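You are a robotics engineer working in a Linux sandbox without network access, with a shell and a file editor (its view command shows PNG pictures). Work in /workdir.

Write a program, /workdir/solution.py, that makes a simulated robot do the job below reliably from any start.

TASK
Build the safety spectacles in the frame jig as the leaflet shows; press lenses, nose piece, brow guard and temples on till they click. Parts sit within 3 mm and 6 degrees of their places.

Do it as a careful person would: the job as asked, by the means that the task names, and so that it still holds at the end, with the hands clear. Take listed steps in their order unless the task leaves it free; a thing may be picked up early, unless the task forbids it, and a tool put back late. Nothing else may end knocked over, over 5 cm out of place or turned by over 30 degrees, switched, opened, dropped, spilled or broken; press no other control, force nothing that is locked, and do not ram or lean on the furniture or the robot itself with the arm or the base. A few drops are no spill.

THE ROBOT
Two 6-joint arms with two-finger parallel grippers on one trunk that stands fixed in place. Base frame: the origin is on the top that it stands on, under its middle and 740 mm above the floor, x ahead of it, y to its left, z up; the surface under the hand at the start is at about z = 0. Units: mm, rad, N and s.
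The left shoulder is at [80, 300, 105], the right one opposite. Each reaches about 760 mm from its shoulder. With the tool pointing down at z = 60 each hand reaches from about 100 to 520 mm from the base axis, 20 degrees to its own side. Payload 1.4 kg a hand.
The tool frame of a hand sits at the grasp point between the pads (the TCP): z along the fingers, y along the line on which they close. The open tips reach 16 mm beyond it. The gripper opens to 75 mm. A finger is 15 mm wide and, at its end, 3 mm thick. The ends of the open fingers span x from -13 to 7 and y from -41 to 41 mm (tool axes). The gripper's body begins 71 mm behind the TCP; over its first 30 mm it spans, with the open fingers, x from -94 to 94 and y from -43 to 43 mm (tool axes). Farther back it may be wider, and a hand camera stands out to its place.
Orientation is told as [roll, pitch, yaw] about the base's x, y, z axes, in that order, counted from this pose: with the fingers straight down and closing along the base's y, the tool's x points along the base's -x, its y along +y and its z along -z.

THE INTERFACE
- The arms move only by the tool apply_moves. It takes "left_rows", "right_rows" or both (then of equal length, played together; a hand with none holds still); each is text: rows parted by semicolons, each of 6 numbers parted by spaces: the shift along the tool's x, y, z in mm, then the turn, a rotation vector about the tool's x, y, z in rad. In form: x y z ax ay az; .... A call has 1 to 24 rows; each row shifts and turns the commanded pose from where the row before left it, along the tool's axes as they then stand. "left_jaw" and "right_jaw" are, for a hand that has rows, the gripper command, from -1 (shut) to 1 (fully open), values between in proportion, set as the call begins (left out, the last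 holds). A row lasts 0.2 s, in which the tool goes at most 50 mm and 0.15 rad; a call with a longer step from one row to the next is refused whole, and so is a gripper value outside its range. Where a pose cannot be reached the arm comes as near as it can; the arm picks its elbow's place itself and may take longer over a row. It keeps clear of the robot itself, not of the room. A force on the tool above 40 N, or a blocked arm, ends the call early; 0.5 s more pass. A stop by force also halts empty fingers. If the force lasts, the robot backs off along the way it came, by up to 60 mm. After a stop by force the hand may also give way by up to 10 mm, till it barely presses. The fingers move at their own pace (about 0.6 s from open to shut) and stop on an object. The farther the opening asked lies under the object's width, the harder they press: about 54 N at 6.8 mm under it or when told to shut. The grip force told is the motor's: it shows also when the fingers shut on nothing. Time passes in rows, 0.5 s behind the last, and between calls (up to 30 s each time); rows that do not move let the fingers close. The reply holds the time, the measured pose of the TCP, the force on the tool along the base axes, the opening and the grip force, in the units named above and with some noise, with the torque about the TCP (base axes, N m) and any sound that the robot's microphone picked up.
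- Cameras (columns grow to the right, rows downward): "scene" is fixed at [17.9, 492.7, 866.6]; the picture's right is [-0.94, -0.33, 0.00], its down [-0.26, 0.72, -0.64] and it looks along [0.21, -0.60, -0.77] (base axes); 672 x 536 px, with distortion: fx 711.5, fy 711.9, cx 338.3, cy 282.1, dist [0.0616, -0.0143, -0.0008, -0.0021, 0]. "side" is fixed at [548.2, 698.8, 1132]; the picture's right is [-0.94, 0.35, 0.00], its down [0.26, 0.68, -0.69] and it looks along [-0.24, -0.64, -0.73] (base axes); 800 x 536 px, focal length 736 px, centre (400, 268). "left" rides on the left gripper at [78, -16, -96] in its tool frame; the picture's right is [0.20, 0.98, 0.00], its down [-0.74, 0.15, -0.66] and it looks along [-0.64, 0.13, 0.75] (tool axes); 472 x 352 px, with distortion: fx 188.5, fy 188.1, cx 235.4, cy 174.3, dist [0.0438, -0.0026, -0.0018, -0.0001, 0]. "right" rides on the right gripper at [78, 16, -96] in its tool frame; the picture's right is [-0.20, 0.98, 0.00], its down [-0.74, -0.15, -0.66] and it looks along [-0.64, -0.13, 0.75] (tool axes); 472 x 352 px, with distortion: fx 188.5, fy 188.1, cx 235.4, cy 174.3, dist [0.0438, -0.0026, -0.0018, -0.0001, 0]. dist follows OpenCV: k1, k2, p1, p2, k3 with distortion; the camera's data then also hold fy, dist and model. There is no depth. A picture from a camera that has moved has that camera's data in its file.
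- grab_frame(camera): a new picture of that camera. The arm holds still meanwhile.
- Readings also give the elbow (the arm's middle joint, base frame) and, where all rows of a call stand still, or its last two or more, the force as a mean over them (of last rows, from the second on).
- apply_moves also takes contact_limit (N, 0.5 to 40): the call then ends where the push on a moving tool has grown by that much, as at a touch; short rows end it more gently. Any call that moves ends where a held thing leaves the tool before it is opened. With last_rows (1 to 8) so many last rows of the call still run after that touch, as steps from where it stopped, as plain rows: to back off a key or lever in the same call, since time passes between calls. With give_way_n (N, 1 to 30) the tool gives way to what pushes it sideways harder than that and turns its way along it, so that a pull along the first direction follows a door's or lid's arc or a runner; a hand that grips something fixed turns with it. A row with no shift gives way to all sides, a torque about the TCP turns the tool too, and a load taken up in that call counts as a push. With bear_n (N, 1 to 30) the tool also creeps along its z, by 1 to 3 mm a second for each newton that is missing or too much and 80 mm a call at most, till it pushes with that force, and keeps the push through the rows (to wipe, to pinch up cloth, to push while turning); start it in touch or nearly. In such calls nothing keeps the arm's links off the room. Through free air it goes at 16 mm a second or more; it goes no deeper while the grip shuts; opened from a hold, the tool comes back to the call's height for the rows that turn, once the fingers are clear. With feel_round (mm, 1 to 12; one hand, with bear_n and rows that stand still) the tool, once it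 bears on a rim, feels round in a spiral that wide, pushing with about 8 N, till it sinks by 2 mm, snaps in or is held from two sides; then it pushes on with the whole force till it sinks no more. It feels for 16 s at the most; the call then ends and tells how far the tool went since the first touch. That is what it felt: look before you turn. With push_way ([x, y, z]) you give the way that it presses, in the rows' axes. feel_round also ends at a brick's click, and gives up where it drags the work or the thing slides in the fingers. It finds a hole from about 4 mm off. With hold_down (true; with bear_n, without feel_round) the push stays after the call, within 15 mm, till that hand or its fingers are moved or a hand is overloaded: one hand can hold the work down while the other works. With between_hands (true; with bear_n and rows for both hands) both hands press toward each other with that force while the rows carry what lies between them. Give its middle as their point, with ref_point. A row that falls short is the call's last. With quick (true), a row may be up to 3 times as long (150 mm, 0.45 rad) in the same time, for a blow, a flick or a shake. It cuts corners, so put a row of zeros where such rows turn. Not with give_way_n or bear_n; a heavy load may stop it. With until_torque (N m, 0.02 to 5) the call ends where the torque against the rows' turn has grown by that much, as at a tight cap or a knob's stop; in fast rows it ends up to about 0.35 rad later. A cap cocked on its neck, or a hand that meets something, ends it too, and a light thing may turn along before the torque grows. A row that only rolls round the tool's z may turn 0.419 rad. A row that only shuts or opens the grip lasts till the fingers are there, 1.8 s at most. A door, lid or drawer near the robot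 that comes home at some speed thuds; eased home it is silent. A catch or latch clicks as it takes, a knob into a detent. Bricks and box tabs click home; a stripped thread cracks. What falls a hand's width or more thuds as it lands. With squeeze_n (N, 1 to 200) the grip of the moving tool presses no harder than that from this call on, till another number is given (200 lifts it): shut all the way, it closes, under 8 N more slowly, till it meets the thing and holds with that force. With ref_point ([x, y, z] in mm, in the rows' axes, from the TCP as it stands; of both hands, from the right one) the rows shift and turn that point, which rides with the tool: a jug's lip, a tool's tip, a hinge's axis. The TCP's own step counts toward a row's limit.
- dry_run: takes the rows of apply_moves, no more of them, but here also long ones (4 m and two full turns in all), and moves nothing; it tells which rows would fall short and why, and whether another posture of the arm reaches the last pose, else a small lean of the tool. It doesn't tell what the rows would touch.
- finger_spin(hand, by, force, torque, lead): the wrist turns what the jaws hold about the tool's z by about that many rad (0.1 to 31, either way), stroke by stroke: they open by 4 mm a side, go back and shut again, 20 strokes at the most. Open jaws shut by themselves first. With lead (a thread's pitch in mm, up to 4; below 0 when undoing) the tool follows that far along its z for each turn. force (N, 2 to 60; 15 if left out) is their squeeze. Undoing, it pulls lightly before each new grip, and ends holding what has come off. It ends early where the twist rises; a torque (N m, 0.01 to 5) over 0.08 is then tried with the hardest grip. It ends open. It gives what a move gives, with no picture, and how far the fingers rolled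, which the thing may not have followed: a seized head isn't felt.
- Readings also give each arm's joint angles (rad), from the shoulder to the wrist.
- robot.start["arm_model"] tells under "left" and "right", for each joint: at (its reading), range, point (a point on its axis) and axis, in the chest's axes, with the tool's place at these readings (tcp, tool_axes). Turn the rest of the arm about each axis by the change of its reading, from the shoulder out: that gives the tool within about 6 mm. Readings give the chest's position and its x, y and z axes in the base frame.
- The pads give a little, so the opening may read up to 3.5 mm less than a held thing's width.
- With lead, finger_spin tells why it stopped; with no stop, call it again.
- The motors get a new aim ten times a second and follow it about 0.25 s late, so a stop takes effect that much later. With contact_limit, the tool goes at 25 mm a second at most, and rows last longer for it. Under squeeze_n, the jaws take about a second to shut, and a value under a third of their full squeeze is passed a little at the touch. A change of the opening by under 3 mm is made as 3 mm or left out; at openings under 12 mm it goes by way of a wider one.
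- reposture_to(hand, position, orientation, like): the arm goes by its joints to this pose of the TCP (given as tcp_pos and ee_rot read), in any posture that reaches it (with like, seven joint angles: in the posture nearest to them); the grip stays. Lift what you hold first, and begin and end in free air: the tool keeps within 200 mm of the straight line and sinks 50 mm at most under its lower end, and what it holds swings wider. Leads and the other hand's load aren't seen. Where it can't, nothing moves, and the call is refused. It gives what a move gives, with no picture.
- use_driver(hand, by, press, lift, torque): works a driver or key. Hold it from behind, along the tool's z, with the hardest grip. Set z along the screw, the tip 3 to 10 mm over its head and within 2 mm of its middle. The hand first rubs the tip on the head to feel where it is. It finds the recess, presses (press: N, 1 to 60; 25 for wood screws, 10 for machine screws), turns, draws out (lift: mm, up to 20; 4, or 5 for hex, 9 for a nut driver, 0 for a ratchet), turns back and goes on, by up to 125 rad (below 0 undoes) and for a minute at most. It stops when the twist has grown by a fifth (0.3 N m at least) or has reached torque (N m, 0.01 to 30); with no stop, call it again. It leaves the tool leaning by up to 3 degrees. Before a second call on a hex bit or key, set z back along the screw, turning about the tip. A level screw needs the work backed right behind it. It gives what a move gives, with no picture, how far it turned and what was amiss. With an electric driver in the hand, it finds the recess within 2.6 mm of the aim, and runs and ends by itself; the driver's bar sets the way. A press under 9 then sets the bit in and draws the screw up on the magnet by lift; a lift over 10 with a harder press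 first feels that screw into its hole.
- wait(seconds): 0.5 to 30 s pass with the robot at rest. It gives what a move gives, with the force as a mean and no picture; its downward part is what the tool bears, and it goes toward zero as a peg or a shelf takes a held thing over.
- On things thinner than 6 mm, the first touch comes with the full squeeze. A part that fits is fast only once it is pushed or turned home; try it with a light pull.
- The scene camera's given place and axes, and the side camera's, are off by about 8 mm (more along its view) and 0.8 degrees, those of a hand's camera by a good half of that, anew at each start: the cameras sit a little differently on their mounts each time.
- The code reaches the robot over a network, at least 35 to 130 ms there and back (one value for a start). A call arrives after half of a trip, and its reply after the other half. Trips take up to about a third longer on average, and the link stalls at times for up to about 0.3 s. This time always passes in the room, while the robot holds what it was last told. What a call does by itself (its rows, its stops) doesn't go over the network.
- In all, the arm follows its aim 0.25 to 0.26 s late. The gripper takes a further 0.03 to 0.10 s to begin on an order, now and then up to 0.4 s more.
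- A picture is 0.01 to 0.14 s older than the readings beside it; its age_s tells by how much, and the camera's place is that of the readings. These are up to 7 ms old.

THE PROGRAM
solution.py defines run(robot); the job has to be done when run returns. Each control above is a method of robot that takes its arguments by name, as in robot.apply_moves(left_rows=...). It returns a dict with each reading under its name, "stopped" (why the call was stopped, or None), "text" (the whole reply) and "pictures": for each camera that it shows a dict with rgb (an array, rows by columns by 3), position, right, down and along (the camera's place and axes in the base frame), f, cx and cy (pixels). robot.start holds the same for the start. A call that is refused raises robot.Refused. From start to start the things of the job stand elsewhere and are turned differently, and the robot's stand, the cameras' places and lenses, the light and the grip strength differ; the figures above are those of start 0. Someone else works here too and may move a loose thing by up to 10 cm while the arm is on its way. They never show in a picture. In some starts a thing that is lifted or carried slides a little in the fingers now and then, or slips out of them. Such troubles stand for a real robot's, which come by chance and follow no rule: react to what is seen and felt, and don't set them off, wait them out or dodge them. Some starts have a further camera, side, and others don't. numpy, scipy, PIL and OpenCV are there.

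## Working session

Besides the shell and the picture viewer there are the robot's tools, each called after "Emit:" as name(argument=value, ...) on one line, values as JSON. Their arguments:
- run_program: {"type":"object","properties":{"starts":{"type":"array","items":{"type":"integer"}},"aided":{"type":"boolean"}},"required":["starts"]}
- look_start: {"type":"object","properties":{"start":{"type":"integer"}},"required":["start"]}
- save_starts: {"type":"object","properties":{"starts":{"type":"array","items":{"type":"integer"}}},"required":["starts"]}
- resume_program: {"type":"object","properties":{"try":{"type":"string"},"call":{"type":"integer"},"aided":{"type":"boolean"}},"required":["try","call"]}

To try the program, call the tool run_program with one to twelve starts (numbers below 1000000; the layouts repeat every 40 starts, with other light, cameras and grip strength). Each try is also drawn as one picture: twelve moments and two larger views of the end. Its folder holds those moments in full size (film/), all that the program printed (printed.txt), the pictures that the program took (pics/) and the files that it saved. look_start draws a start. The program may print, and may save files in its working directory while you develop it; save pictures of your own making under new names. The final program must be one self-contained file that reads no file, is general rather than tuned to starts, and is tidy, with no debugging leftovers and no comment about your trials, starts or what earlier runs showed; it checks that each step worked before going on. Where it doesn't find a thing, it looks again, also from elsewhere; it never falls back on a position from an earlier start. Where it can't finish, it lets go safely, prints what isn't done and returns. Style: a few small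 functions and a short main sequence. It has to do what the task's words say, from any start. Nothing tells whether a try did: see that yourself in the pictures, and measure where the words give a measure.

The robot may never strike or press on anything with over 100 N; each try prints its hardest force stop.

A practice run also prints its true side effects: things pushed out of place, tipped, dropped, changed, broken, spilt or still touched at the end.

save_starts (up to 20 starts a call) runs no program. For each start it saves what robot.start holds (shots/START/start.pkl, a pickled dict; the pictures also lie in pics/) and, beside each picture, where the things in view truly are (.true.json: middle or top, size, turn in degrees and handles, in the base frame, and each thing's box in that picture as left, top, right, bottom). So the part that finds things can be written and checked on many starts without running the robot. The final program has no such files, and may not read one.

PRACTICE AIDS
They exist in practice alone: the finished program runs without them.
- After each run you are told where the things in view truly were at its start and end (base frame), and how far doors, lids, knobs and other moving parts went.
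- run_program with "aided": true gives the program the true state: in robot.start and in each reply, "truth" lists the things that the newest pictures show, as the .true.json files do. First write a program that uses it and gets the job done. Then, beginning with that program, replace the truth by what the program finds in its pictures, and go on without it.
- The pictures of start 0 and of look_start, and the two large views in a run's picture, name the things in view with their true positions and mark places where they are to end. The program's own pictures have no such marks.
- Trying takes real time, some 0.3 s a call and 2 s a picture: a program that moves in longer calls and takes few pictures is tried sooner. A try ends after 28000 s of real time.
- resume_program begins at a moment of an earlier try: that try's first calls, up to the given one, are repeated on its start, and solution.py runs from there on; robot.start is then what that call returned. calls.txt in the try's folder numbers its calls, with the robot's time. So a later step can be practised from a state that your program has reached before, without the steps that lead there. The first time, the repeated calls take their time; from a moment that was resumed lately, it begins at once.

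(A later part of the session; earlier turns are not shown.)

```bash
cd /workdir; cat src/c_vision.py
```

```text
# ---------------------------------------------------------------- vision

FINE = 4  # masks are drawn this many times finer than the picture
BLUR = 0.4  # pixels by which an outline may seem to swell


def camera_pose(picture):
    axes = Rotation.from_matrix(np.c_[picture["right"], picture["down"], picture["along"]])
    return pose(axes.as_matrix(), picture["position"])


def peek(mask, spots):
    columns, rows = np.round(spots).astype(int).T
    return mask[np.clip(rows, 0, mask.shape[0] - 1), np.clip(columns, 0, mask.shape[1] - 1)] > 0


def across(steps):
    return steps[:, ::-1] * [1, -1] / np.maximum(norm(steps, axis=1), 1e-9)[:, None]


class View:
    """A picture and the pose of its camera."""

    def __init__(self, picture, camera):
        self.camera = camera
        self.rgb = picture["rgb"].astype(np.float32)
        bright = self.rgb[self.rgb.min(-1) >= np.percentile(self.rgb.min(-1), 75)]
        self.rgb *= 195 / np.median(bright, 0)
        self.size = np.array(self.rgb.shape[1::-1])
        self.focal = np.array([picture["f"], picture.get("fy", picture["f"])])
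        self.centre = np.array([picture["cx"], picture["cy"]])
        self.lens = np.array(picture.get("dist", np.zeros(5)), float)

    def pixels(self, local):
        k1, k2, p1, p2, k3 = self.lens
        x, y = (local[:, :2] / np.maximum(local[:, 2:], 1)).T
        r = np.minimum(x * x + y * y, 6)
        gain = 1 + r * (k1 + r * (k2 + r * k3))
        return self.centre + self.focal * np.c_[x * gain + 2 * p1 * x * y + p2 * (r + 2 * x * x),
                                                y * gain + 2 * p2 * x * y + p1 * (r + 2 * y * y)]

    def project(self, points):
        return self.pixels(carry(inv(self.camera), points))

    def rays(self, pixels):
        camera = np.array([[self.focal[0], 0, self.centre[0]], [0, self.focal[1], self.centre[1]], [0, 0, 1]])
        flat = cv2.undistortPoints(np.array(pixels, float).reshape(-1, 1, 2), camera, self.lens)[:, 0]
        return np.c_[flat, np.ones(len(flat))] @ self.camera[:3, :3].T

    def ground(self, pixels, level):
        """The points at a level that pixels show."""
        rays = self.rays(pixels)
        return self.camera[:3, 3] + rays * (level - self.camera[2, 3]) / np.minimum(rays[:, 2:], -1e-3)

    def spots(self, local):
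        """Where points in the camera's frame lie in a mask, which has no distortion."""
        return np.clip((local[:, :2] / np.maximum(local[:, 2:], 1) * self.focal + self.centre) * FINE, -3e4, 3e4)

    def mask(self, things):
        """The silhouette of things, each given as solids and a pose."""
        mask = np.zeros(self.size[::-1] * FINE, np.uint8)
        for solids, place in things:
            local = inv(self.camera) @ place
            for solid in solids:
                if carry(local, np.vstack(solid[0]))[:, 2].min() < 5:
                    continue
                pairs = [[np.round(8 * self.spots(carry(local, loop))).astype(np.int32) for loop in pair]
                         for pair in solid]
                for loops in zip(*pairs):
                    cv2.fillPoly(mask, loops, 1, shift=3)
                for a, b in pairs:
                    for wall in np.stack([a, np.roll(a, -1, 0), np.roll(b, -1, 0), b], 1):
                        cv2.fillConvexPoly(mask, wall, 1, shift=3)
        return mask

    def outline(self, shape, place, hidden):
        """The shape's points that lie on its visible outline, their pixels and their outward normals."""
        local = inv(self.camera) @ place
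        points, ahead = carry(local, shape.points), carry(local, shape.points + 0.1 * shape.directions)
        mask, spots, pixels = self.mask([(shape.solids, place)]), self.spots(points), self.pixels(points)
        steps = self.spots(ahead) - spots
        outward = np.where(peek(mask, spots + 1.7 * across(steps)), -1, 1)[:, None]
        normals = across(steps) * outward
        keep = (points[:, 2] > 10) & (pixels > 4).all(1) & (pixels < self.size - 5).all(1)
        keep &= norm(steps, axis=1) * points[:, 2] > 0.03 * FINE * self.focal[0]
        for reach in (-FINE, -1.7, 1.7, 2 * FINE):
            keep &= peek(mask, spots + reach * normals) == (reach < 0)
        for reach in (-2, 0, 2.5):
            keep &= ~peek(hidden, spots + reach * FINE * normals)
        return shape.points[keep], pixels[keep], (across(self.pixels(ahead) - pixels) * outward)[keep]

    def straightened(self):
        """The picture as masks are laid out."""
        flat = (np.mgrid[:self.size[0], :self.size[1]].T.reshape(-1, 2) - self.centre) / self.focal
        return self.colours(self.pixels(np.c_[flat, np.ones(len(flat))]).reshape(*self.size[::-1], 2))

    def colours(self, pixels):
        pixels = pixels.astype(np.float32)
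        return cv2.remap(self.rgb, pixels[..., 0], pixels[..., 1], cv2.INTER_LINEAR, borderMode=cv2.BORDER_REPLICATE)

    def edges(self, tone, pixels, normals, reach):
        """Along each normal, the pixel where the thing's colour ends, and how clear that edge is."""
        if not len(pixels):
            return pixels, np.zeros(0)
        offsets = np.arange(-2 * reach - 5, 2 * reach + 6) / 2
        lines = pixels[:, None] + offsets[:, None] * normals[:, None]
        colours = sum(self.colours(lines + side * across(normals)[:, None]) for side in (-0.7, 0, 0.7)) / 3
        likeness, slope = tone(*tints(colours)), norm(colours[:, 2:] - colours[:, :-2], axis=2)
        slope = (slope[:, :-2] + 2 * slope[:, 1:-1] + slope[:, 2:]) / 4
        before, here, after, offsets = slope[:, 2:-4], slope[:, 3:-3], slope[:, 4:-2], offsets[5:-5]
        clear = np.clip(likeness[:, 2:-8] - likeness[:, 8:-2], 0, 1) * np.minimum(here / 15, 1)
        clear *= (here >= before) & (here >= after)
        best = np.arange(len(pixels)), np.argmax(clear * np.sqrt(here) * np.exp(-0.7 * (offsets / reach) ** 2), 1)
        bend = np.minimum(before[best] - 2 * here[best] + after[best], -1e-6)
        offset = offsets[best[1]] + np.clip((before[best] - after[best]) / bend, -1, 1) / 4
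        return pixels + offset[:, None] * normals, clear[best]


# hidden masks what covers the shape in the view; where gives the shape's pose for the values of a fit
Sight = namedtuple("Sight", "shape view hidden where")


class Fit:
    """The values, zero within their doubts, that lay the outlines of shapes on the edges in views.

    felt gives a further miss for the values. place is the first shape's pose; for each sight, counts holds how many
    points of the outline were found, and qualities their share.
    """

    def __init__(self, sights, doubts, reaches=(6, 4, 2, 2), start=(), felt=lambda values: 0):
        self.sights, self.felt = sights, felt
        self.doubts = np.r_[doubts, [BLUR] * len(sights)]
        self.values = np.r_[start, np.zeros(len(self.doubts) - len(start))]
        for reach in reaches:
            self.matches = []
            for shape, view, hidden, where in sights:
                points, pixels, normals = view.outline(shape.face, where(self.values), hidden)
                self.matches.append((points, normals, *view.edges(shape.paint.tone, pixels, normals, reach)))
            for scale in (reach / 2, reach / 3, reach / 4):
                self.improve(scale)
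        found = [(np.abs(misses) < 0.8) & (match[-1] > 0.08) for misses, match in zip(self.misses(), self.matches)]
        self.counts = np.array([each.sum() for each in found])
        self.qualities = self.counts / [max(len(each), 12) for each in found]
        self.place, self.quality, self.score = sights[0].where(self.values), self.qualities[0], self.counts @ self.qualities

    def misses(self, step=0):
        values = self.values + step
        return [((sight.view.project(carry(sight.where(values), points)) - edges) * normals).sum(1) + swell
                for sight, (points, normals, edges, _), swell in zip(self.sights, self.matches, values[-len(self.sights):])]

    def improve(self, scale):
        steps = np.vstack([0 * self.doubts, np.diag(self.doubts) / 1000])
        misses, *moved = (np.concatenate([*self.misses(step), [self.felt(self.values + step)]]) for step in steps)
        slopes, clear = (moved - misses) * 1000, np.concatenate([match[-1] for match in self.matches])
        weights = np.minimum(3 * clear, 1) * (clear > 0.08) / (1 + (misses[:-1] / scale) ** 2) ** 2 / max(scale, 1) ** 2
        weighted = slopes * np.r_[weights, 1]
        pull = weighted @ misses + self.values / self.doubts
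        self.values = self.values - self.doubts * np.linalg.solve(weighted @ slopes.T + np.eye(len(pull)), pull)


def around(mm):
    return np.vstack([np.zeros(3), mm * np.eye(3), -mm * np.eye(3)])


def best_fit(sights, doubts, starts, **options):
    """The best of the fits that begin at several values."""
    rough = max((Fit(sights, doubts, (10, 6, 3), start, **options) for start in starts), key=lambda fit: fit.score)
    return Fit(sights, doubts, (3, 2, 2), rough.values, **options)


def fit_near(shape, view, hidden, guess, doubts, mm):
    """The best fit of a shape from starts so many mm around a guess."""
    return best_fit([Sight(shape, view, hidden, partial(twist, guess))], doubts, around(mm))


def patches(view, hidden, paint, allowed):
    """The rim of each patch of a paint that lies over allowed ground, and how far each pixel is from that patch."""
    covered = cv2.dilate(hidden[::FINE, ::FINE], np.ones((3, 3))) > 0
    painted = paint.patch(*tints(cv2.GaussianBlur(view.straightened(), (0, 0), 0.7))) & ~covered
    painted = cv2.morphologyEx(painted.astype(np.uint8), cv2.MORPH_OPEN, np.ones((2, 2)))
    painted = cv2.morphologyEx(painted, cv2.MORPH_CLOSE, np.ones((4, 4)))
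    for rim in sorted(cv2.findContours(painted, cv2.RETR_EXTERNAL, cv2.CHAIN_APPROX_NONE)[0], key=len, reverse=True):
        ray = view.camera[:3, :3] @ np.r_[((rim.min(0) + rim.max(0))[0] / 2 - view.centre) / view.focal, 1]
        if len(rim) > 16 and ray[2] < -0.2 and allowed(view.camera[:3, 3] - ray * (view.camera[2, 3] - 15) / ray[2]):
            outside = cv2.drawContours((~covered).astype(np.uint8), [rim], 0, 0, -1)
            yield rim[:, 0], ray, cv2.distanceTransform(outside, cv2.DIST_L2, 3)


def spot(view, hidden, shape, rests, allowed):
    """Fits of a shape, lying in one of its rests, to the patches of its paint."""
    fits, points = [], shape.face.points[::len(shape.face.points) // 200 + 1]
    places = [turn(z=yaw) @ rest for rest in rests for yaw in range(0, 360, 12)]
    clouds = np.array([carry(place, points) for place in places])
    middles = (clouds.min(1) + clouds.max(1)) / 2
    for rim, ray, distance in patches(view, hidden, shape.paint, allowed):
        depths = (middles[:, 2] - view.camera[2, 3]) / ray[2]
        if not 0.4 < norm(np.ptp(rim, axis=0)) * depths[0] / view.focal[0] / norm(shape.high - shape.low) < 1.8:
            continue
        moves = view.camera[:3, 3] + depths[:, None] * ray - middles
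        for _ in range(2):
            spots = view.spots(carry(inv(view.camera), (clouds + moves[:, None]).reshape(-1, 3)))
            spots = spots.reshape(len(places), -1, 2) / FINE
            off = (rim.min(0) + rim.max(0) - spots.min(1) - spots.max(1)) / 2
            step = off * depths[:, None] / view.focal @ view.camera[:3, :2].T
            moves += step - ray * step[:, 2:] / ray[2]
        columns, rows = np.clip(spots, 0, view.size - 1).round().astype(int).T
        costs = distance[rows, columns].mean(0) + [cKDTree(each).query(rim)[0].mean() for each in spots]
        for k in np.argsort(costs)[:4]:
            sight = Sight(shape, view, hidden, partial(twist, shift(*moves[k]) @ places[k]))
            fit = Fit([sight], doubt([9, 9, 4], [2, 2, 12]), (5, 3, 2, 2))
            fit.misfit = costs[k] / norm(np.ptp(rim, axis=0))
            fits.append(fit)
    return sorted(fits, key=lambda fit: fit.misfit - fit.quality / 4)
```

```bash
cd /workdir; cat src/d_arm.py src/e_bench.py
```

```text
# ---------------------------------------------------------------- arms

JOINTS = [0, 1, 3, 4, 5, 6]
SHOULDER = np.eye(6)[1]
GAIN = np.array([80, 80, 80, 10, 10, 10]) * 1e3  # N mm for each rad that a joint is off its aim
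DRAG = np.array([4, 13, 10, 9, 9, 9]) * 1e-3  # rad by which friction keeps a joint behind its aim
WRIST_BALLS = np.array([(80, 0, -104, 30), (77, 0, -131, 38), (0, 0, -112, 46), (0, 0, -145, 38),
                        (0, 42, -85, 22), (0, -42, -85, 22)], float)
LINK_RADIUS = 38
TIPS = shift(1.4, 0, 16)
FLEX = 0.5  # mm by which the arm gives, unseen by its joints, in a light touch


def hand_balls(opening):
    """Centres and radii of balls that cover the wrist, the fingers and the palm."""
    loops = [a + (b - a) * t for solid in finger_solids(opening) for a, b in solid for t in (0, 1 / 3, 2 / 3, 0.99)]
    fingers = [np.linspace(loop[k], loop[k + 1], int(np.ptp(loop[:, 0]) ** 0.5) + 1) for loop in loops for k in (0, 2)]
    palm = product(np.linspace(-92, 40, 12), np.linspace(-1, 1, 7), [-71])
    points = np.vstack(fingers + [(x, y * (26 + opening / 2 if x < 10 else 43), z) for x, y, z in palm])
    return np.vstack([WRIST_BALLS[:, :3], points]), np.r_[WRIST_BALLS[:, 3], 0.06 * (16 - points[:, 2])]


class Arm:
    """One arm. Its joint angles are the true ones as far as they are known: the readings plus bias."""

    def __init__(self, robot, side):
        self.robot, self.side, self.reply = robot, side, robot.start
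        model, chest = robot.start["arm_model"][side], np.array(robot.start["chest position"])
        self.zero, self.limits, self.pivots, axes = (np.array(model[key], float)[JOINTS]
                                                     for key in ("at", "range", "point", "axis"))
        self.pivots, self.axes = self.pivots + chest, axes / norm(axes, axis=1)[:, None]
        self.home = pose(Rotation.from_matrix(np.array(model["tool_axes"]).T).as_matrix(), model["tcp"] + chest)
        self.bias, self.base, self.lags = np.zeros(6), np.eye(4), {1: DRAG.copy(), -1: DRAG.copy()}
        self.mount = inv(self.reading()) @ camera_pose(robot.start["pictures"][side])
        self.eye = self.mount  # where the camera truly sits on the tool
        self.aim = self.reading()
        self.parked = np.array([np.sign(self.pivots[0, 1]) * 0.5, 0.1, 1.2, 0.8, np.pi / 2, 0])
        self.load = self.grip = self.held = None  # the part in the fingers, the grip meant, and its pose in the tool
        self.snaps = 0  # how many were heard

    def move_base(self, move):
        """Takes on an error of the base's pose."""
        self.pivots, self.axes = carry(move, self.pivots), self.axes @ move[:3, :3].T
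        self.home, self.aim, self.base = move @ self.home, move @ self.aim, move @ self.base

    def chain(self, angles):
        """Tool poses, joint pivots and joint axes for rows of joint angles."""
        angles = np.atleast_2d(angles)
        links, pivots, axes = np.tile(np.eye(4), (len(angles), 1, 1)), [], []
        for change, pivot, axis in zip((angles - self.zero).T, self.pivots, self.axes):
            pivots.append(links[:, :3, :3] @ pivot + links[:, :3, 3])
            axes.append(links[:, :3, :3] @ axis)
            step = np.tile(np.eye(4), (len(angles), 1, 1))
            step[:, :3, :3] = Rotation.from_rotvec(change[:, None] * axis).as_matrix()
            step[:, :3, 3] = pivot - step[:, :3, :3] @ pivot
            links = links @ step
        return links @ self.home, np.stack(pivots, 1), np.stack(axes, 1)

    def tool(self, angles=None):
        return self.chain(self.angles() if angles is None else angles)[0][0]

    def rates(self, angles, point):
        """How a point that rides with the tool shifts and turns with each joint."""
        _, pivots, axes = self.chain(angles)
        return np.c_[np.cross(axes[0], point - pivots[0]), axes[0]].T

    def solve(self, tools, seed=None):
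        """Joint angles for tool poses, and how far they stay from their limits (negative: out of reach)."""
        tools = np.reshape(tools, (-1, 4, 4))
        angles = np.tile([0, 0.45, 1.4, 1.2, 1.57, 0] if seed is None else seed, (len(tools), 1))
        if seed is None:
            angles[:, 0] = np.arctan2(*(tools[:, :2, 3] - 150 * tools[:, :2, 2] - self.pivots[0, :2]).T[::-1])
            angles[:, 5] = angles[:, 0] - np.arctan2(-tools[:, 0, 1], tools[:, 1, 1])
        for _ in range(30):
            now, pivots, axes = self.chain(angles)
            miss = gap(tools, now) * [1, 1, 1, 200, 200, 200]
            if np.abs(miss).max() < 1e-3:
                break
            rates = np.concatenate([np.cross(axes, now[:, None, :3, 3] - pivots), 200 * axes], 2)
            step = np.linalg.solve(rates @ rates.transpose(0, 2, 1) + np.eye(6), rates @ miss[..., None])[..., 0]
            angles += step / np.maximum(1, np.abs(step).max(1) / 0.4)[:, None]
        angles[:, 5] = (angles[:, 5] + np.pi) % (2 * np.pi) - np.pi
        room = np.minimum(angles - self.bias - self.limits[:, 0], self.limits[:, 1] - angles + self.bias).min(1)
        room = np.minimum(room, np.minimum(2.7 - angles[:, 2], 1.3 - np.abs(angles[:, 4] - np.pi / 2)))
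        return angles, np.where(norm(miss, axis=1) < 0.5, room, -1)

    def reach(self, tool):
        (angles,), (spare,) = self.solve(tool)
        if spare < 0:
            raise Trouble(f"out of the {self.side} arm's reach")
        return angles

    def reading(self):
        axes = Rotation.from_euler("xyz", self.reply[self.side + "_ee_rot"]).as_matrix()
        return self.base @ pose(axes, self.reply[self.side + "_tcp_pos"]) @ DOWN

    def angles(self, reading=None):
        seed = np.array(self.reply[self.side + "_joint angles"])[JOINTS]
        return self.solve(self.reading() if reading is None else reading, seed)[0][0] + self.bias

    def opening(self):
        return self.reply[self.side + "_gripper_width"]

    def body(self, angles, opening, loaded=True):
        """Centres and radii of balls that cover the links, the hand and its load."""
        tools, pivots, _ = self.chain(angles)
        points, radii = hand_balls(opening)
        load = carry(self.held, self.load.shape.points[::12]) if self.load and loaded else np.zeros((0, 3))
        links = np.stack([pivots[:, k] + (pivots[:, k + 1] - pivots[:, k]) * t for k, count in enumerate((1, 6, 6, 2))
                          for t in np.arange(count) / count], 1)
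        return (np.hstack([links, carry(tools, np.vstack([points, load]))]),
                np.r_[np.full(15, LINK_RADIUS), radii, np.zeros(len(load))])

    def play(self, angles, opening=None, **options):
        """Sends the aim through rows of joint angles."""
        if opening is not None:
            options[self.side + "_jaw"] = float(np.clip(opening / 37.5 - 1, -1, 1))
        rows = []
        for aim in self.chain(np.array(angles) - self.bias)[0]:
            step = gap(inv(self.aim) @ aim, np.eye(4))
            count = int(max(norm(step[:3]) / 48, norm(step[3:]) / 0.145)) + 1
            back = Rotation.from_rotvec(np.outer(np.arange(count), -step[3:] / count))
            rows += [" ".join(f"{value:.5f}" for value in np.r_[moved, step[3:]] / count)
                     for moved in back.apply(step[:3])]
            self.aim = aim
        for first in range(0, len(rows), 24):
            self.reply = self.robot.apply_moves(**{self.side + "_rows": "; ".join(rows[first:first + 24])}, **options)
            self.snaps += "snap" in str(self.reply.get("heard"))
            if self.reply.get("heard"): print("   heard", self.robot.n, self.reply["heard"])  #D
            if self.reply["stopped"] or "out of reach" in self.reply["text"]:
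                print("STOP", self.robot.n, self.reply["stopped"], [l for l in self.reply["text"].split("\n") if "reach" in l])  #D
                self.aim = self.reading()
                raise Trouble(f"the {self.side} arm was stopped: {self.reply['stopped'] or 'out of reach'}")

    def between(self, start, goal, pace):
        """Joint angles on the way from start to goal, so many mm apart."""
        probe = self.chain(np.linspace(start, goal, 9))[0]
        steps = gap(probe[1:], probe[:-1])
        length = 8 * max(norm(steps[:, :3], axis=1).max(), 250 * norm(steps[:, 3:], axis=1).max())
        return list(np.linspace(start, goal, int(length / pace) + 2)[1:])

    def ways_out(self, angles):
        """These joint angles, and others at which the tool is drawn back or lifted."""
        tool, up = self.tool(angles), np.array([0, 0, 1])
        steps = product((30, 60, 100), (up, -tool[:3, 2], 0.6 * (up - tool[:3, 2]), 0.7 * (tool[:3, 0] - tool[:3, 2])))
        ends, spare = self.solve([shift(*length * way) @ tool for length, way in steps], angles)
        return np.vstack([angles, angles, ends[spare > 0.03]])

    def glide(self, tool, pace=8, opening=None):
        """Moves the tool on a straight line, aiming past the joints' friction."""
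        start = self.angles()
        here = self.tool(start)
        step = gap(tool, here)
        count = int(max(norm(step[:3]), 200 * norm(step[3:])) / pace) + 1
        way, spare = self.solve([twist(here, step * t) for t in np.linspace(0, 1, count + 1)[1:]], start)
        if spare.min() < -0.25:
            raise Trouble(f"out of the {self.side} arm's reach")
        way = np.clip(way, *(self.limits.T + self.bias + [[0.025], [-0.025]]))
        way += DRAG * np.clip((way[-1] - start) / 0.004, -1, 1)
        self.play(list(way) + [way[-1]], opening)

    def rise(self, height, pace=8):
        self.glide(shift(z=height) @ self.tool(), pace)

    def jaws(self, opening, squeeze=200):
        """Opens or shuts the fingers and waits till they rest."""
        self.play([self.angles()] * 4, opening, squeeze_n=squeeze)
        for _ in range(5):
            before = self.opening()
            if abs(before - opening) < 1:
                break
            self.play([self.angles()] * 2)
            if abs(self.opening() - before) < 0.3:
                break

    def landing(self, angles, rider, level):
        """The joint angles after the shoulder alone has taken a pose that rides with the tool to a level."""
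        for _ in range(3):
            point = (self.tool(angles) @ rider)[:3, 3]
            angles = angles + SHOULDER * (level - point[2]) / self.rates(angles, point)[2, 1]
        return angles

    def nudge(self, change, ways):
        """Turns joints by a little. They stick, so each takes a run-up in one of two ways, and its lag is learnt."""
        ways, goal = ways * (change != 0), self.angles() + change
        lags = np.where(ways > 0, self.lags[1], self.lags[-1])
        back, ahead = goal - ways * (0.02 + DRAG), goal + ways * lags
        self.play([back, back, ahead, ahead])
        for way, lags in self.lags.items():
            learnt = 0.6 * (ways == way) * np.clip(way * (goal - self.angles()), -0.005, 0.005)
            self.lags[way] = np.clip(lags + learnt, 0.002, 0.02)

    def line_up(self, rider, goal, within, clear=(0, 0)):
        """Sets the wrist so that a landing takes the rider to within so many mm of the goal.

        The run-ups swing toward the side that is clear.
        """
        for attempt in range(8):
            landing = self.landing(self.angles(), rider, goal[2, 3])
            place = self.tool(landing) @ rider
            rates = self.rates(landing, place[:3, 3])
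            rates = (rates - np.outer(rates[:, 1], rates[2] / rates[2, 1]))[[0, 1, 5], 3:]
            change = np.linalg.solve(rates, gap(goal, place)[[0, 1, 5]])
            change *= np.abs(change) > within / np.array([240, 190, 35])
            if not change.any():
                break
            ways = np.where(clear @ rates[:2] > 50, -1, 1)
            self.nudge(np.r_[0, 0, 0, np.clip(change, -0.05, 0.05)], np.r_[1, 1, 1, ways])
        print("     line", self.robot.n, attempt, gap(goal, place)[[0, 1, 5]] * [1, 1, 57.3], self.lags[1][3:] * 1e3, self.lags[-1][3:] * 1e3)  #D

    def level(self, rider):
        return (self.tool() @ rider)[2, 3]

    def land(self, rider, level):
        """Takes the rider to a level by the shoulder alone, while friction holds the other joints."""
        start = self.angles()
        goal = self.landing(start, rider, level)
        drag = SHOULDER * self.lags[1] * np.sign(goal - start)
        self.play([angles + drag for angles in self.between(start, goal, 2) + [goal]])

    def feel(self, rider, high, low):
        """Lands the rider at ever lower levels. Tells whether something has held it up."""
        for level in np.arange(high, low - 2.5, -2.5):
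            before = self.level(rider)
            self.land(rider, level)
            print("      feel", self.robot.n, round(level, 1), round(self.level(rider), 2), self.reply[self.side + "_wrist_force"])  #D
            if self.level(rider) > max(level + 2.5, before - 0.9):
                return True
        return False

    def push(self, start, rider, force):
        """Bears straight down with about that force on a rider that is held up where it is at these joint angles."""
        extra = -force * self.rates(start, (self.tool(start) @ rider)[:3, 3])[2] / GAIN + SHOULDER * DRAG
        self.play([start + extra * share for share in (0.8, 0.9, 1, 1)])

    def look(self):
        """A view from the hand's camera; it keeps the joint readings that go with it."""
        picture = self.robot.grab_frame(camera=self.side)["pictures"][self.side]
        angles = self.angles(self.base @ camera_pose(picture) @ inv(self.mount))
        view = View(picture, self.tool(angles) @ self.eye)
        view.readings, view.tool = angles - self.bias, self.tool(angles)
        return view


# ---------------------------------------------------------------- parts

Grip = namedtuple("Grip", "tool width cost")  # the tool's pose in the part's frame, and the part's width there
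ACROSS_X, ACROSS_Y, ACROSS_Z = turn(z=90) @ DOWN, DOWN, turn(x=90) @ DOWN
UPRIGHT, UPSIDE_DOWN = [np.eye(4)], [turn(y=180)]
ROUGH = 20  # the cost of a grip that only serves to move a part
ON_EDGE, ON_SIDE = [turn(x=90), turn(x=-90)], [turn(y=90), turn(y=-90)]


def block(*sides):
    return prism(oblong(*sides[:4]), *sides[4:])


def boxes(solids, place):
    """Each solid's bounding box, as the way into its frame and its half sizes."""
    corners = [np.vstack(solid[0]) for solid in solids]
    return [(inv(place @ shift(*(each.min(0) + each.max(0)) / 2)), np.ptp(each, axis=0) / 2) for each in corners]


def clearance(blocks, centres, radii=0):
    """How far each row of balls stays from the boxes."""
    room = np.full(centres.shape[:-2], np.inf)
    for inward, half in blocks:
        outside = np.abs(carry(inward, centres)) - half
        distance = norm(np.maximum(outside, 0), axis=-1) + np.minimum(outside.max(-1), 0)
        room = np.minimum(room, (distance - radii).min(-1))
    return room


class Part:
    """A part and its seat in the frame.

    Its feet meet the peg or rim at entry mm over the seat, and it is on once it has sunk from there by sink.
    spots tell where it may be pinched, turns how it may lie, and stand is the board that it waits on.
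    """

    def __init__(self, name, shape, seat, entry, sink, spots, turns, feet=((0, 0, 0),), stand=(), squeeze=200):
        self.name, self.shape, self.seat, self.entry, self.sink = name, shape, shift(*seat), entry, sink
        self.feet, self.stand, self.squeeze = feet, stand, squeeze
        self.rests = [shift(z=-carry(each, shape.points)[:, 2].min()) @ each for each in turns]
        self.place, self.fitted, self.handled = None, False, False
        self.grips = []
        for (point, facing, width, cost), angle, roll in product(spots, range(0, 360, 10), (0, 180)):
            tool = shift(*point) @ facing @ turn(y=angle) @ turn(z=roll) @ inv(TIPS)
            x, y, z = carry(inv(tool), shape.points).T
            between = (z < 17) & (x < 8) & (x > 0.86 * (z - 16) - 5.5)
            if (np.abs(y[between]) < width / 2 + 0.8).all() and (z > -52).all():
                self.grips.append(Grip(tool, width, cost))

    def middle(self):
        return carry(self.place, self.shape.middle)

    def stands(self):
        """Whether it is still on its board."""
        return bool(self.stand) and not self.handled

    def ways_to_lie(self):
        on_stand = [shift(z=-self.stand[0][0][0][0, 2])] if self.stand else []
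        return on_stand if self.stands() else on_stand + self.rests

    def settled(self, place):
        """The nearest pose in which it lies in one of its ways."""
        rests = [flat(place @ inv(rest)) @ rest for rest in self.ways_to_lie()]
        return min(rests, key=lambda rest: sum(apart(rest, place)))


def lens(name, shape, side):
    spots = [((x * side, 0, z), ACROSS_Y, 35.8, x / 20 + z / 4) for x in (5, 8) for z in (3, 3.6)]
    spots += [((x, 0, 3), ACROSS_Z, 6, ROUGH) for x in (-14, 14)]
    feet = [(x * side, -17.8, 0) for x in (-9, 14)]
    stand = [block(-46, 46, -42, 150, -20, -12), block(-11, 11, -11, 11, -12, -1)]
    return Part(name, shape, (35 * side, -2.85, 24.2), 2.65, -1, spots, UPRIGHT, feet, stand)


def nose_piece():
    spots = [((0, y, z), ACROSS_X, 12, abs(z - 5) / 3 + y / 2) for y in (0, 2, 4) for z in (5, 7)]
    spots += [((x, y, 6), ACROSS_Z, 12, ROUGH) for x, y in ((0, -2), (0, 2), (8, -15), (-8, -15))]
    for yaw, y in product(range(15, 180, 15), (-6, -1, 4)):
        points = carry(turn(z=-yaw), NOSE.points)
        span = points[np.abs(points[:, 1] - y) < 6, 0]
        middle = carry(turn(z=yaw), ((span.min() + span.max()) / 2, y, 5))
        spots.append((middle, turn(z=yaw) @ ACROSS_X, np.ptp(span), ROUGH + np.ptp(span) / 10))
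    turns = UPRIGHT + [turn(y=90) @ turn(z=-12), turn(y=-90) @ turn(z=12), turn(x=-90)]
    return Part("nose piece", NOSE, (0, 6.8, 26.85), 6.15, 2, spots, turns, squeeze=12)


def brow_guard():
    spots = [((x, 0, 6), ACROSS_Y, 8, abs(abs(x) - 17) / 10) for x in (-42, -22, -17, 17, 22, 42)]
    spots += [((x, y, 6.4), ACROSS_Z, 12.8, 1) for x in (-8, 0, 8) for y in (-1.5, 1.5)]
    turns = UPRIGHT + UPSIDE_DOWN + ON_EDGE
    return Part("brow guard", GUARD, (0, 21, 26.85), 5.15, 1.6, spots, turns, [(-30, 0, 0), (30, 0, 0)])


PEG = [block(-46, 46, -40, 40, -8, 0), block(-1.3, 1.3, -3, 3, 0, 12)]


def shield(name, shape, side):
    spots = [((5 * side, y, z), ACROSS_X, 1.6, cost) for y, z, cost in ((-2, 26, 0), (-8, 18, 1), (-20, 10, 2))]
    spots += [((5 * side, -13.6, 5), ACROSS_Y, 41.1, 6)]
    return Part(name, shape, (69 * side, 15, 37.5), 18, 5, spots, UPRIGHT + ON_SIDE, stand=PEG)


def temple(name, side):
    spots = [((0, 0, z), facing, width, cost + abs(z - 45) / 20) for z in (30, 45, 60)
             for facing, width, cost in ((ACROSS_X, 4.2, 0), (ACROSS_Y, 12.3 - z / 12.4, 3))]
    return Part(name, TEMPLE, (69 * side, 15, 44.3), 11.2, 5, spots, ON_SIDE, stand=PEG)


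def all_parts():
    """The parts in the leaflet's order."""
    return [lens("right lens", RIGHT_LENS, 1), lens("left lens", LEFT_LENS, -1), nose_piece(), brow_guard(),
            shield("right shield", RIGHT_SHIELD, 1), shield("left shield", LEFT_SHIELD, -1),
            temple("right temple", 1), temple("left temple", -1)]


# ---------------------------------------------------------------- the bench

# Fixed things around the frame, in its axes.
HINGE = [block(64.5, 73.7, 6.2, 25, 26, 37.5), block(67.7, 70.3, 12.1, 17.9, 37, 55.5), block(28, 32, 19, 23, 26, 32)]
JIG = [block(-88, 88, -39, 39, 0, 8), block(-78, 78, -29, 29, 8, 26.8), block(-1.6, 1.6, 4, 9.6, 26, 33)]
ROOM = [block(-2000, 2000, -2000, 2000, -100, 0), block(-2000, 2000, 390, 500, 0, 900),
        block(-900, -330, -150, 400, 0, 45), block(-900, -330, 185, 400, 0, 280)]
LEAFLET = boxes([block(-260, 260, -2, 330, -200, 0)], shift(y=186) @ turn(x=54))
UNSEEN = [block(105, 600, -200, 200, 0, 135), block(-600, -105, -200, 200, 0, 135)]
BASES = [block(22, 98, 198, 402, 0, 12), block(22, 98, 262, 338, 0, 70)]
BASES += mirrored(BASES, 1)
MAST = [block(-30, 70, -50, 50, 0, 110), block(-10, 50, -30, 30, 0, 900)]


def between_bodies(body, other):
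    """How far each pose of one arm's balls stays from the other arm's."""
    (centres, radii), ((fixed,), sizes) = body, other
    big = sizes > 10
    balls = norm(centres[:, :, None] - fixed[big], axis=3) - sizes[big]
    points = cKDTree(fixed[~big]).query(centres, distance_upper_bound=120)[0] - 3
    return (np.minimum(balls.min(2), points) - radii).min(1)


class Bench:
    """The two arms and what is known of the things around them."""

    def __init__(self, robot):
        self.robot, self.right, self.left = robot, Arm(robot, "right"), Arm(robot, "left")
        self.parts = all_parts()
        self.frame = None
        self.unseen = UNSEEN  # where tall things may stand that are not yet found
        self.stands = {}
        self.dice = np.random.default_rng(0)

    def other(self, arm):
        return self.left if arm is self.right else self.right

    def twins(self, part):
        return [twin for twin in self.parts if twin is not part and twin.shape.paint is part.shape.paint]

    def note(self, part, place):
        part.place = place
        if part.stands():
            self.stands[part] = boxes(part.stand, place)

    def blocks(self, without=None):
        if self.frame is None:
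            return boxes(MAST + [block(0, 900, -900, 900, -100, 135), block(520, 900, -900, 900, 0, 280)], np.eye(4))
        blocks = boxes(JIG + ROOM + HINGE + mirrored(HINGE) + self.unseen, self.frame) + boxes(MAST + BASES[::2], np.eye(4))
        blocks += [(inward @ inv(self.frame), half) for inward, half in LEAFLET] + sum(self.stands.values(), [])
        for part in self.parts:
            if part.place is not None and part is not without:
                blocks += boxes(part.shape.solids, part.place)
        return blocks

    def room(self, arm, angles, opening, without=None, other=None):
        """How far the arm stays from the things, from itself and from the other arm, for rows of joint angles."""
        centres, radii = arm.body(angles, opening, arm.load is not without)
        own = (norm(centres[:, 15:, None] - centres[:, None, :6], axis=3).min(2) - radii[15:]).min(1) - LINK_RADIUS
        other = other or self.other(arm).body(self.other(arm).angles(), self.other(arm).opening())
        return np.min([clearance(self.blocks(without), centres[:, 3:], radii[3:]), own - 6,
                       between_bodies((centres, radii), other)], 0)

    def route(self, arm, goal, opening):
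        """Joint angles at the corners of a clear way to the goal."""
        start, dice = arm.angles(), self.dice
        ends, tips = self.room(arm, [start, goal], opening) - 1, arm.chain([start, goal])[0][:, None, :3, 3]
        exits = [arm.ways_out(end) for end in (start, goal)]
        for trial in range(500):
            size = min(trial / 80, 1)
            first, last = (dice.choice(each) for each in exits)
            lift = dice.uniform([-0.2, -1, -0.7, -0.7, 0, 0], [0.2, 0, 0.7, 0.7, 0, 0]) * size
            lead = dice.uniform(0, 1, 6) ** 2 * size * (last - first)
            bends = np.clip([first + lift + lead * (trial % 2), last + lift - lead * (trial % 3 == 0)],
                            *(arm.limits.T + arm.bias + [[0.03], [-0.03]]))
            corners = [start, first, *bends[:2 * (trial > 8)], last, goal] if trial else [start, goal]
            way = np.vstack([arm.between(a, b, 12) for a, b in zip(corners, corners[1:])])
            need = np.minimum((ends[:, None] + 0.15 * norm(arm.chain(way)[0][:, :3, 3] - tips, axis=2)).min(0), 16)
            if all((self.room(arm, way[k::4], opening) >= need[k::4]).all() for k in (2, 0, 1, 3) if k < len(way)):
                return corners
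        raise Trouble(f"no clear way for the {arm.side} arm")

    def travel(self, arm, goal):
        corners, rows = self.route(arm, goal, arm.opening()), []
        for start, end in zip(corners, corners[1:]):
            past = end + DRAG * np.clip((end - start) / 0.02, -1, 1)
            rows += arm.between(start, past, 32) + [past] if (end != start).any() or not rows else []
        arm.play(rows)

    def park(self, arm):
        """Takes an arm out of the other's way and out of the cameras' view."""
        if np.abs(arm.parked - arm.angles()).max() > 0.1:
            self.travel(arm, arm.parked)
```

```bash
cd /workdir; cat src/f_look.py
```

```text
# ---------------------------------------------------------------- looking

def hidden(bench, view, without=None):
    """What the robot and the fitted parts cover in a view, but for one part or one arm's fingers."""
    things = [(part.shape.solids, part.place) for part in bench.parts if part.fitted and part is not without]
    things += [(BASES + MAST * int(view.camera[2, 3] > 600), np.eye(4))]
    balls = []
    for arm in (bench.right, bench.left):
        things.append((finger_solids(arm.opening()) * (arm is not without) + palm_solids(arm.opening()), arm.tool()))
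        things += [(arm.load.shape.solids, arm.tool() @ arm.held)] if arm.load and arm.load is not without else []
        (centres,), radii = arm.body(arm.angles(), 0)
        balls += zip(carry(inv(view.camera), centres[:21]), radii)
    mask = view.mask(things)
    for centre, radius in balls:
        if centre[2] > 3 * radius:
            size = FINE * view.focal[0] * radius / centre[2]
            cv2.circle(mask, view.spots(centre[None])[0].astype(int), int(size), 1, -1)
    return mask


def viewpoints(bench, arm, point, distance, toward=(0, 0, -1), spread=0.35):
    """Clear joint angles from which the hand's camera sees a point over the fingers, in about the direction toward."""
    ray = np.array([-0.3, -0.06 * np.sign(arm.eye[1, 3]), 0.95])
    back = inv(pose(Rotation.align_vectors([ray], [(0, 0, 1)])[0].as_matrix(), arm.eye[:3, 3] + distance * ray))
    along = pose(Rotation.align_vectors([toward], [(0, 0.01, 1)])[0].as_matrix(), point)
    leans = sorted(bench.dice.normal(0, spread, (300, 2)), key=norm)
    angles, room = arm.solve([along @ twist(turn(z=bench.dice.uniform(0, 360)), np.r_[0, 0, 0, lean, 0]) @ back
                              for lean in leans])
    angles = angles[room > 0.08][:80]
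    return angles[bench.room(arm, angles, arm.opening()) > 15] if len(angles) else angles


def look_at(bench, arm, point, distance, toward=(0, 0, -1), spread=0.35, unlike=()):
    """A view of a point from about so far, if possible from elsewhere than the views in unlike."""
    for wider in (1, 1.15, 1.3, 1.6):
        options = viewpoints(bench, arm, point, distance * wider, toward, spread * wider ** 2)
        if len(options):
            costs = norm(options - arm.angles(), axis=1) + np.arange(len(options)) / 8
            for view in unlike:
                costs -= np.minimum(norm((arm.chain(options)[0] @ arm.eye - view.camera)[:, :3, 3], axis=1), 100) / 6
            bench.travel(arm, options[np.argmin(costs)])
            return arm.look()
    raise Trouble("no clear place to look from")


def find_eye(arm):
    """Learns where the camera truly sits from its picture of the open fingers."""
    view, opening = arm.look(), arm.opening()
    view.camera = arm.eye
    palm = view.mask([(palm_solids(opening), np.eye(4))])
    fit = fit_near(Shape(finger_solids(opening), GREY), view, palm, np.eye(4), doubt(6, 0.3), 5)
    print("eye", arm.side, fmt(fit.place), round(fit.quality, 2), fit.values[-1])  #D
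    arm.eye = inv(fit.place) @ arm.eye if fit.quality > 0.7 else arm.eye
    return fit.quality > 0.7


def fixed_views(bench):
    """Views from the fixed cameras, set right by the frame once that is found."""
    for camera in sorted(set(bench.robot.start["pictures"]) - {"left", "right"}):
        picture = bench.robot.grab_frame(camera=camera)["pictures"][camera]
        view = View(picture, camera_pose(picture))
        if bench.frame is not None:
            fit = fit_near(FRAME, view, hidden(bench, view), bench.frame, doubt(15, 0.8), 15)
            view.camera = bench.frame @ inv(fit.place) @ view.camera if fit.quality > 0.7 else view.camera
        yield view


def overviews(bench):
    """Views of the bench: from the fixed cameras, then from the right hand at one place after another."""
    yield from fixed_views(bench)
    for reach, bearing in product((260, 400, 170), (25, -15, 55, 5, -45, 40)):
        point = np.r_[bench.right.pivots[0, :2], 0] + carry(turn(z=bearing), (reach, 0, 0))
        try:
            yield look_at(bench, bench.right, point, 250)
        except Trouble:
            continue


def spot_frame(bench, view):
    fits = spot(view, hidden(bench, view), FRAME, UPRIGHT, lambda point: 100 < point[0] < 480 and abs(point[1]) < 500)
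    return fits[0].place if fits and fits[0].quality > 0.6 and fits[0].misfit < 0.12 else None


def find_frame(bench):
    for view in overviews(bench):
        place = spot_frame(bench, view)
        if place is not None:
            bench.frame = flat(place)
            return
    raise Trouble("the frame is not to be seen")


def calibrate(bench, arm, count, distance):
    """Learns the errors of an arm's joint readings from views of the frame; the right arm also fixes its place."""
    seen, used, first = [], [arm.angles()], bench.frame
    scales = np.r_[[0.04] * 6, 2, 2, 2, [20, 20, 0.05] if arm is bench.right else [0.1, 0.1, 0.001]]

    def adopt(values):
        arm.bias, bench.frame = values[:6], twist(first, np.r_[values[9:11], 0, 0, 0, values[11]])
        arm.move_base(shift(*(arm.home - arm.tool(arm.zero + arm.bias) - arm.base)[:3, 3] + values[6:9]))

    def misses(shares):
        adopt(shares * scales)
        cameras = arm.chain([readings + arm.bias for readings, _ in seen])[0] @ arm.eye
        steps = gap(cameras @ np.array([local for _, local in seen]) @ shift(z=25), bench.frame @ shift(z=25))
        return np.r_[(steps * [1, 1, 1, 150, 100, 150]).ravel(), shares]

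    for attempt in range(count + 8):
        options = viewpoints(bench, arm, carry(bench.frame, (0, 0, 25)), distance + 10 * attempt % 70, spread=0.45)
        if len(options):
            novelty = norm((options[:, None] - used) * [3, 2, 2, 2, 2, 1], axis=2).min(1)
            used.append(options[np.argmax(novelty) if seen else 0])
            bench.travel(arm, used[-1])
            view = arm.look()
            guess = bench.frame if len(seen) > 1 else spot_frame(bench, view)
            fit = fit_near(FRAME, view, hidden(bench, view), bench.frame if guess is None else guess, doubt(15, 5), 6)
            print("cal", fmt(fit.place, bench.frame), round(fit.quality, 2), fit.counts, fit.values[-1].round(2))  #D
            if fit.quality > 0.7 and fit.counts[0] > 150:
                seen.append((view.readings, inv(view.camera) @ fit.place))
                result = least_squares(misses, np.zeros(12), loss="soft_l1").x
                adopt(result * scales)
        if len(seen) == count:
            print("bias", arm.side, arm.bias * 1e3, arm.base[:3, 3], fmt(bench.frame), np.std(misses(result)[:-12].reshape(-1, 6), 0))  #D
            return
    raise Trouble("the frame is not to be seen from the hand")


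def spot_part(bench, part, view, shunned=(), quality=0.45):
    """Fits of a part to what a view shows on the bench, away from shunned points."""
    def allowed(point):
        x, y, _ = carry(inv(bench.frame), point)
        return -340 < x < 430 and -290 < y < 205

    cover = hidden(bench, view, part)
    if part.shape.paint in (BLACK, NAVY_AND_ORANGE):
        cover |= view.mask([(FRAME.solids, bench.frame)])
    return [fit for fit in spot(view, cover, part.shape, part.ways_to_lie(), allowed)
            if fit.quality > quality and fit.misfit < 0.13
            and all(norm((carry(fit.place, part.shape.middle) - point)[:2]) > 25 for point in shunned)]


def search(bench, parts, shunned=()):
    """Finds roughly where parts are."""
    for view in overviews(bench):
        for part in parts:
            taken = [twin.middle() for twin in bench.twins(part) if twin.place is not None]
            fits = spot_part(bench, part, view, [*shunned, *taken]) if part.place is None else []
            if fits:
                bench.note(part, fits[0].place)
                print("found", part.name, part.middle(), round(fits[0].quality, 2), round(fits[0].misfit, 3))  #D
        if all(part.place is not None for part in parts):
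            return
    raise Trouble("not to be seen: " + ", ".join(part.name for part in parts if part.place is None))


def refit(bench, view, part, place, doubts):
    fit = fit_near(part.shape, view, hidden(bench, view, part), place, doubts, 2.5)
    print("  refit", bench.robot.n, part.name, fit.values[:6] * DEG, round(fit.quality, 2), fit.counts, fit.values[-1].round(2))  #D
    snap(bench, [view], part, fit.place)  #D
    return fit


def fit_loose(bench, part, view, guesses):
    """The fit of a part to a view and a second one from elsewhere; it lies flat unless it plainly leans."""
    cover = hidden(bench, view, part)
    second = look_at(bench, bench.right, carry(guesses[0], part.shape.middle), 150, spread=0.5, unlike=[view])
    second_cover = hidden(bench, second, part)

    def fitted(guess, doubts, starts):
        sights = [Sight(part.shape, view, cover, partial(twist, guess)),
                  Sight(part.shape, second, second_cover, lambda values: twist(twist(guess, values), values[6:]))]
        return best_fit(sights, np.r_[doubts, doubt(1, 0.5)], starts)

    ray = view.camera[:3, 3] - guesses[0][:3, 3]
    leans = [(0, 0), (0.4, 0), (-0.4, 0), (0, 0.4), (0, -0.4)][:5 if part.shape is NOSE else 1]
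    lying = [fitted(part.settled(guess), doubt([8, 8, 1.5], [1, 1, 15]), [()]) for guess in guesses]
    leaning = [fitted(guess, doubt(10, 30), [np.r_[ray / ray[2] * up, lean] for lean, up in product(leans, (0, 7))])
               for guess in guesses]
    leaning = [fit for fit in leaning if carry(fit.place, part.shape.points)[:, 2].min() > -3]
    fit = max(lying + leaning, key=lambda fit: fit.score * (1.15 if fit in lying else 1))
    print("  loose", bench.robot.n, part.name, carry(fit.place, part.shape.middle), fit.place[2, :3], fit.qualities, [round(f.score) for f in lying], [round(f.score) for f in leaning])  #D
    snap(bench, [view, second], part, fit.place)  #D
    return fit


def close_look(bench, part, kind, view):
    """The fit of a kind of part to a view of where the part should be, or None."""
    fits = [fit for fit in spot_part(bench, kind, view, quality=0.3)
            if norm(carry(fit.place, kind.shape.middle) - part.middle()) < (35 if part.stands() else 150)]
    print("locate", kind.name, " ".join(f"{f.quality:.2f}/{f.misfit:.3f}/{f.counts[0]}" for f in fits))  #D
    if fits:
        fit = (refit(bench, view, kind, kind.settled(fits[0].place), doubt([5, 5, 1.5], [1, 1, 5])) if part.stands()
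               else fit_loose(bench, kind, view, [fit.place for fit in fits[:3]]))
        return fit if fit.qualities.mean() > 0.55 else None


def locate(bench, part):
    """Finds from close by just how a part lies; where it is not, searches again."""
    shunned, views = [], []
    for _ in range(8):
        if part.place is None:
            search(bench, [part], shunned)
        side = part.place[:3, 0] * np.sign(part.place[1, 0]) * (part.stands() and part.entry > 8)
        try:
            views.append(look_at(bench, bench.right, part.middle(), 150, (0, 0, -1) - 0.7 * side, unlike=views))
        except Trouble:
            shunned, views, part.place = shunned + [part.middle()], [], None
            continue
        kinds = [part] + [twin for twin in bench.twins(part)
                          if twin.shape is not part.shape and not (twin.handled or part.handled)]
        fits = {kind: close_look(bench, part, kind, views[-1]) for kind in kinds}
        kind = max(kinds, key=lambda kind: fits[kind].score if fits[kind] else 0)
        if kind is not part:
            part.place, views = kind.place, []
        if fits[kind]:
            bench.note(kind, fits[kind].place)
            if kind is part:
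                return
        elif len(views) > 1:
            shunned, views, part.place = shunned + [part.middle()], [], None
    raise Trouble(f"the {part.name} is not to be seen from close by")


IN_HAND = doubt([2, 0.7, 2], [0.7, 2, 0.7])


def slid(held, step):
    """The pose in the tool of a part that has slid about the fingertips."""
    return twist(TIPS, step) @ inv(TIPS) @ held


def sight_frame(bench, part=None, touching=False):
    """Notes how the frame lies and how a part sits in the right hand, which may be touching its peg or rim."""
    arm = bench.right
    view = arm.look()
    frame, held = flat(bench.frame), arm.held
    sights = [Sight(FRAME, view, hidden(bench, view), lambda values: twist(frame, values[6:]))]
    if part:
        sights.append(Sight(part.shape, view, hidden(bench, view, part), lambda values: view.tool @ slid(held, values)))

    def felt(values):
        feet = carry(inv(sights[0].where(values) @ part.seat) @ sights[1].where(values), part.feet)
        return (feet[:, 2].min() - part.entry) / 0.25

    starts = [np.r_[0, 0, 0, 0, 0, 0, step] for step in around(2)] + [step for step in around(2)[1:] if part]
    fit = best_fit(sights, np.r_[IN_HAND, doubt([3, 3, 1.5], [0.5, 0.5, 1])], starts, **({"felt": felt} if touching else {}))
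    print("  sight", bench.robot.n, "touch" * touching, "frame", fmt(fit.place), "slid", fit.values[:6] * DEG, fit.qualities, fit.counts, fit.values[12:])  #D
    if fit.quality < 0.45 or fit.qualities[-1] < 0.3:
        raise Trouble("the frame or the part in hand is not as expected")
    bench.frame, arm.held = fit.place, slid(held, fit.values) if part else held
    for each in bench.parts:
        each.place = bench.frame @ each.seat if each.fitted else each.place
    snap(bench, [view], part, view.tool @ arm.held if part else bench.frame, "touch" * touching)  #D
    if part: print("   off", fmt(arm.tool() @ arm.held, bench.frame @ part.seat))  #D


def sight_hands(bench, part, giver, mm, degrees):
    """Learns from both hands' cameras how a part sits in the giver's hand and how the hands stand to each other."""
    right, left, held = bench.right, bench.left, giver.held
    views, tips = {arm: arm.look() for arm in (right, left)}, left.tool() @ TIPS

    def error(values):
        return twist(tips, values[6:]) @ inv(tips)

    def seen(owner, looker, local):
        """Where the camera of one hand, taken to be where it is read, sees what rides with either hand."""
        def where(values):
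            moves = {right: np.eye(4), left: error(values)}
            return inv(moves[looker]) @ moves[owner] @ views[owner].tool @ local(values)
        return where

    sights = [Sight(part.shape, view, hidden(bench, view, part), seen(giver, arm, partial(slid, held)))
              for arm, view in views.items()]
    sights += [Sight(Shape(finger_solids(arm.opening()), GREY, 2.5), views[other], hidden(bench, views[other], arm),
                     seen(arm, other, lambda values: np.eye(4))) for arm, other in ((right, left), (left, right))]
    fit = best_fit(sights, np.r_[IN_HAND, doubt(mm, degrees)], [np.r_[0, 0, 0, 0, 0, 0, step] for step in around(mm)])
    print("  hands", bench.robot.n, "slid", fit.values[:6] * DEG, "left", fit.values[6:12] * DEG, fit.qualities, fit.counts)  #D
    if fit.qualities[:2].min() < 0.4:
        raise Trouble(f"the {part.name} is not as expected in the hand")
    giver.held = slid(held, fit.values)
    left.move_base(error(fit.values))
    views[left].camera = error(fit.values) @ views[left].camera  #D
    snap(bench, views.values(), part, giver.tool() @ giver.held, "hands")  #D
```

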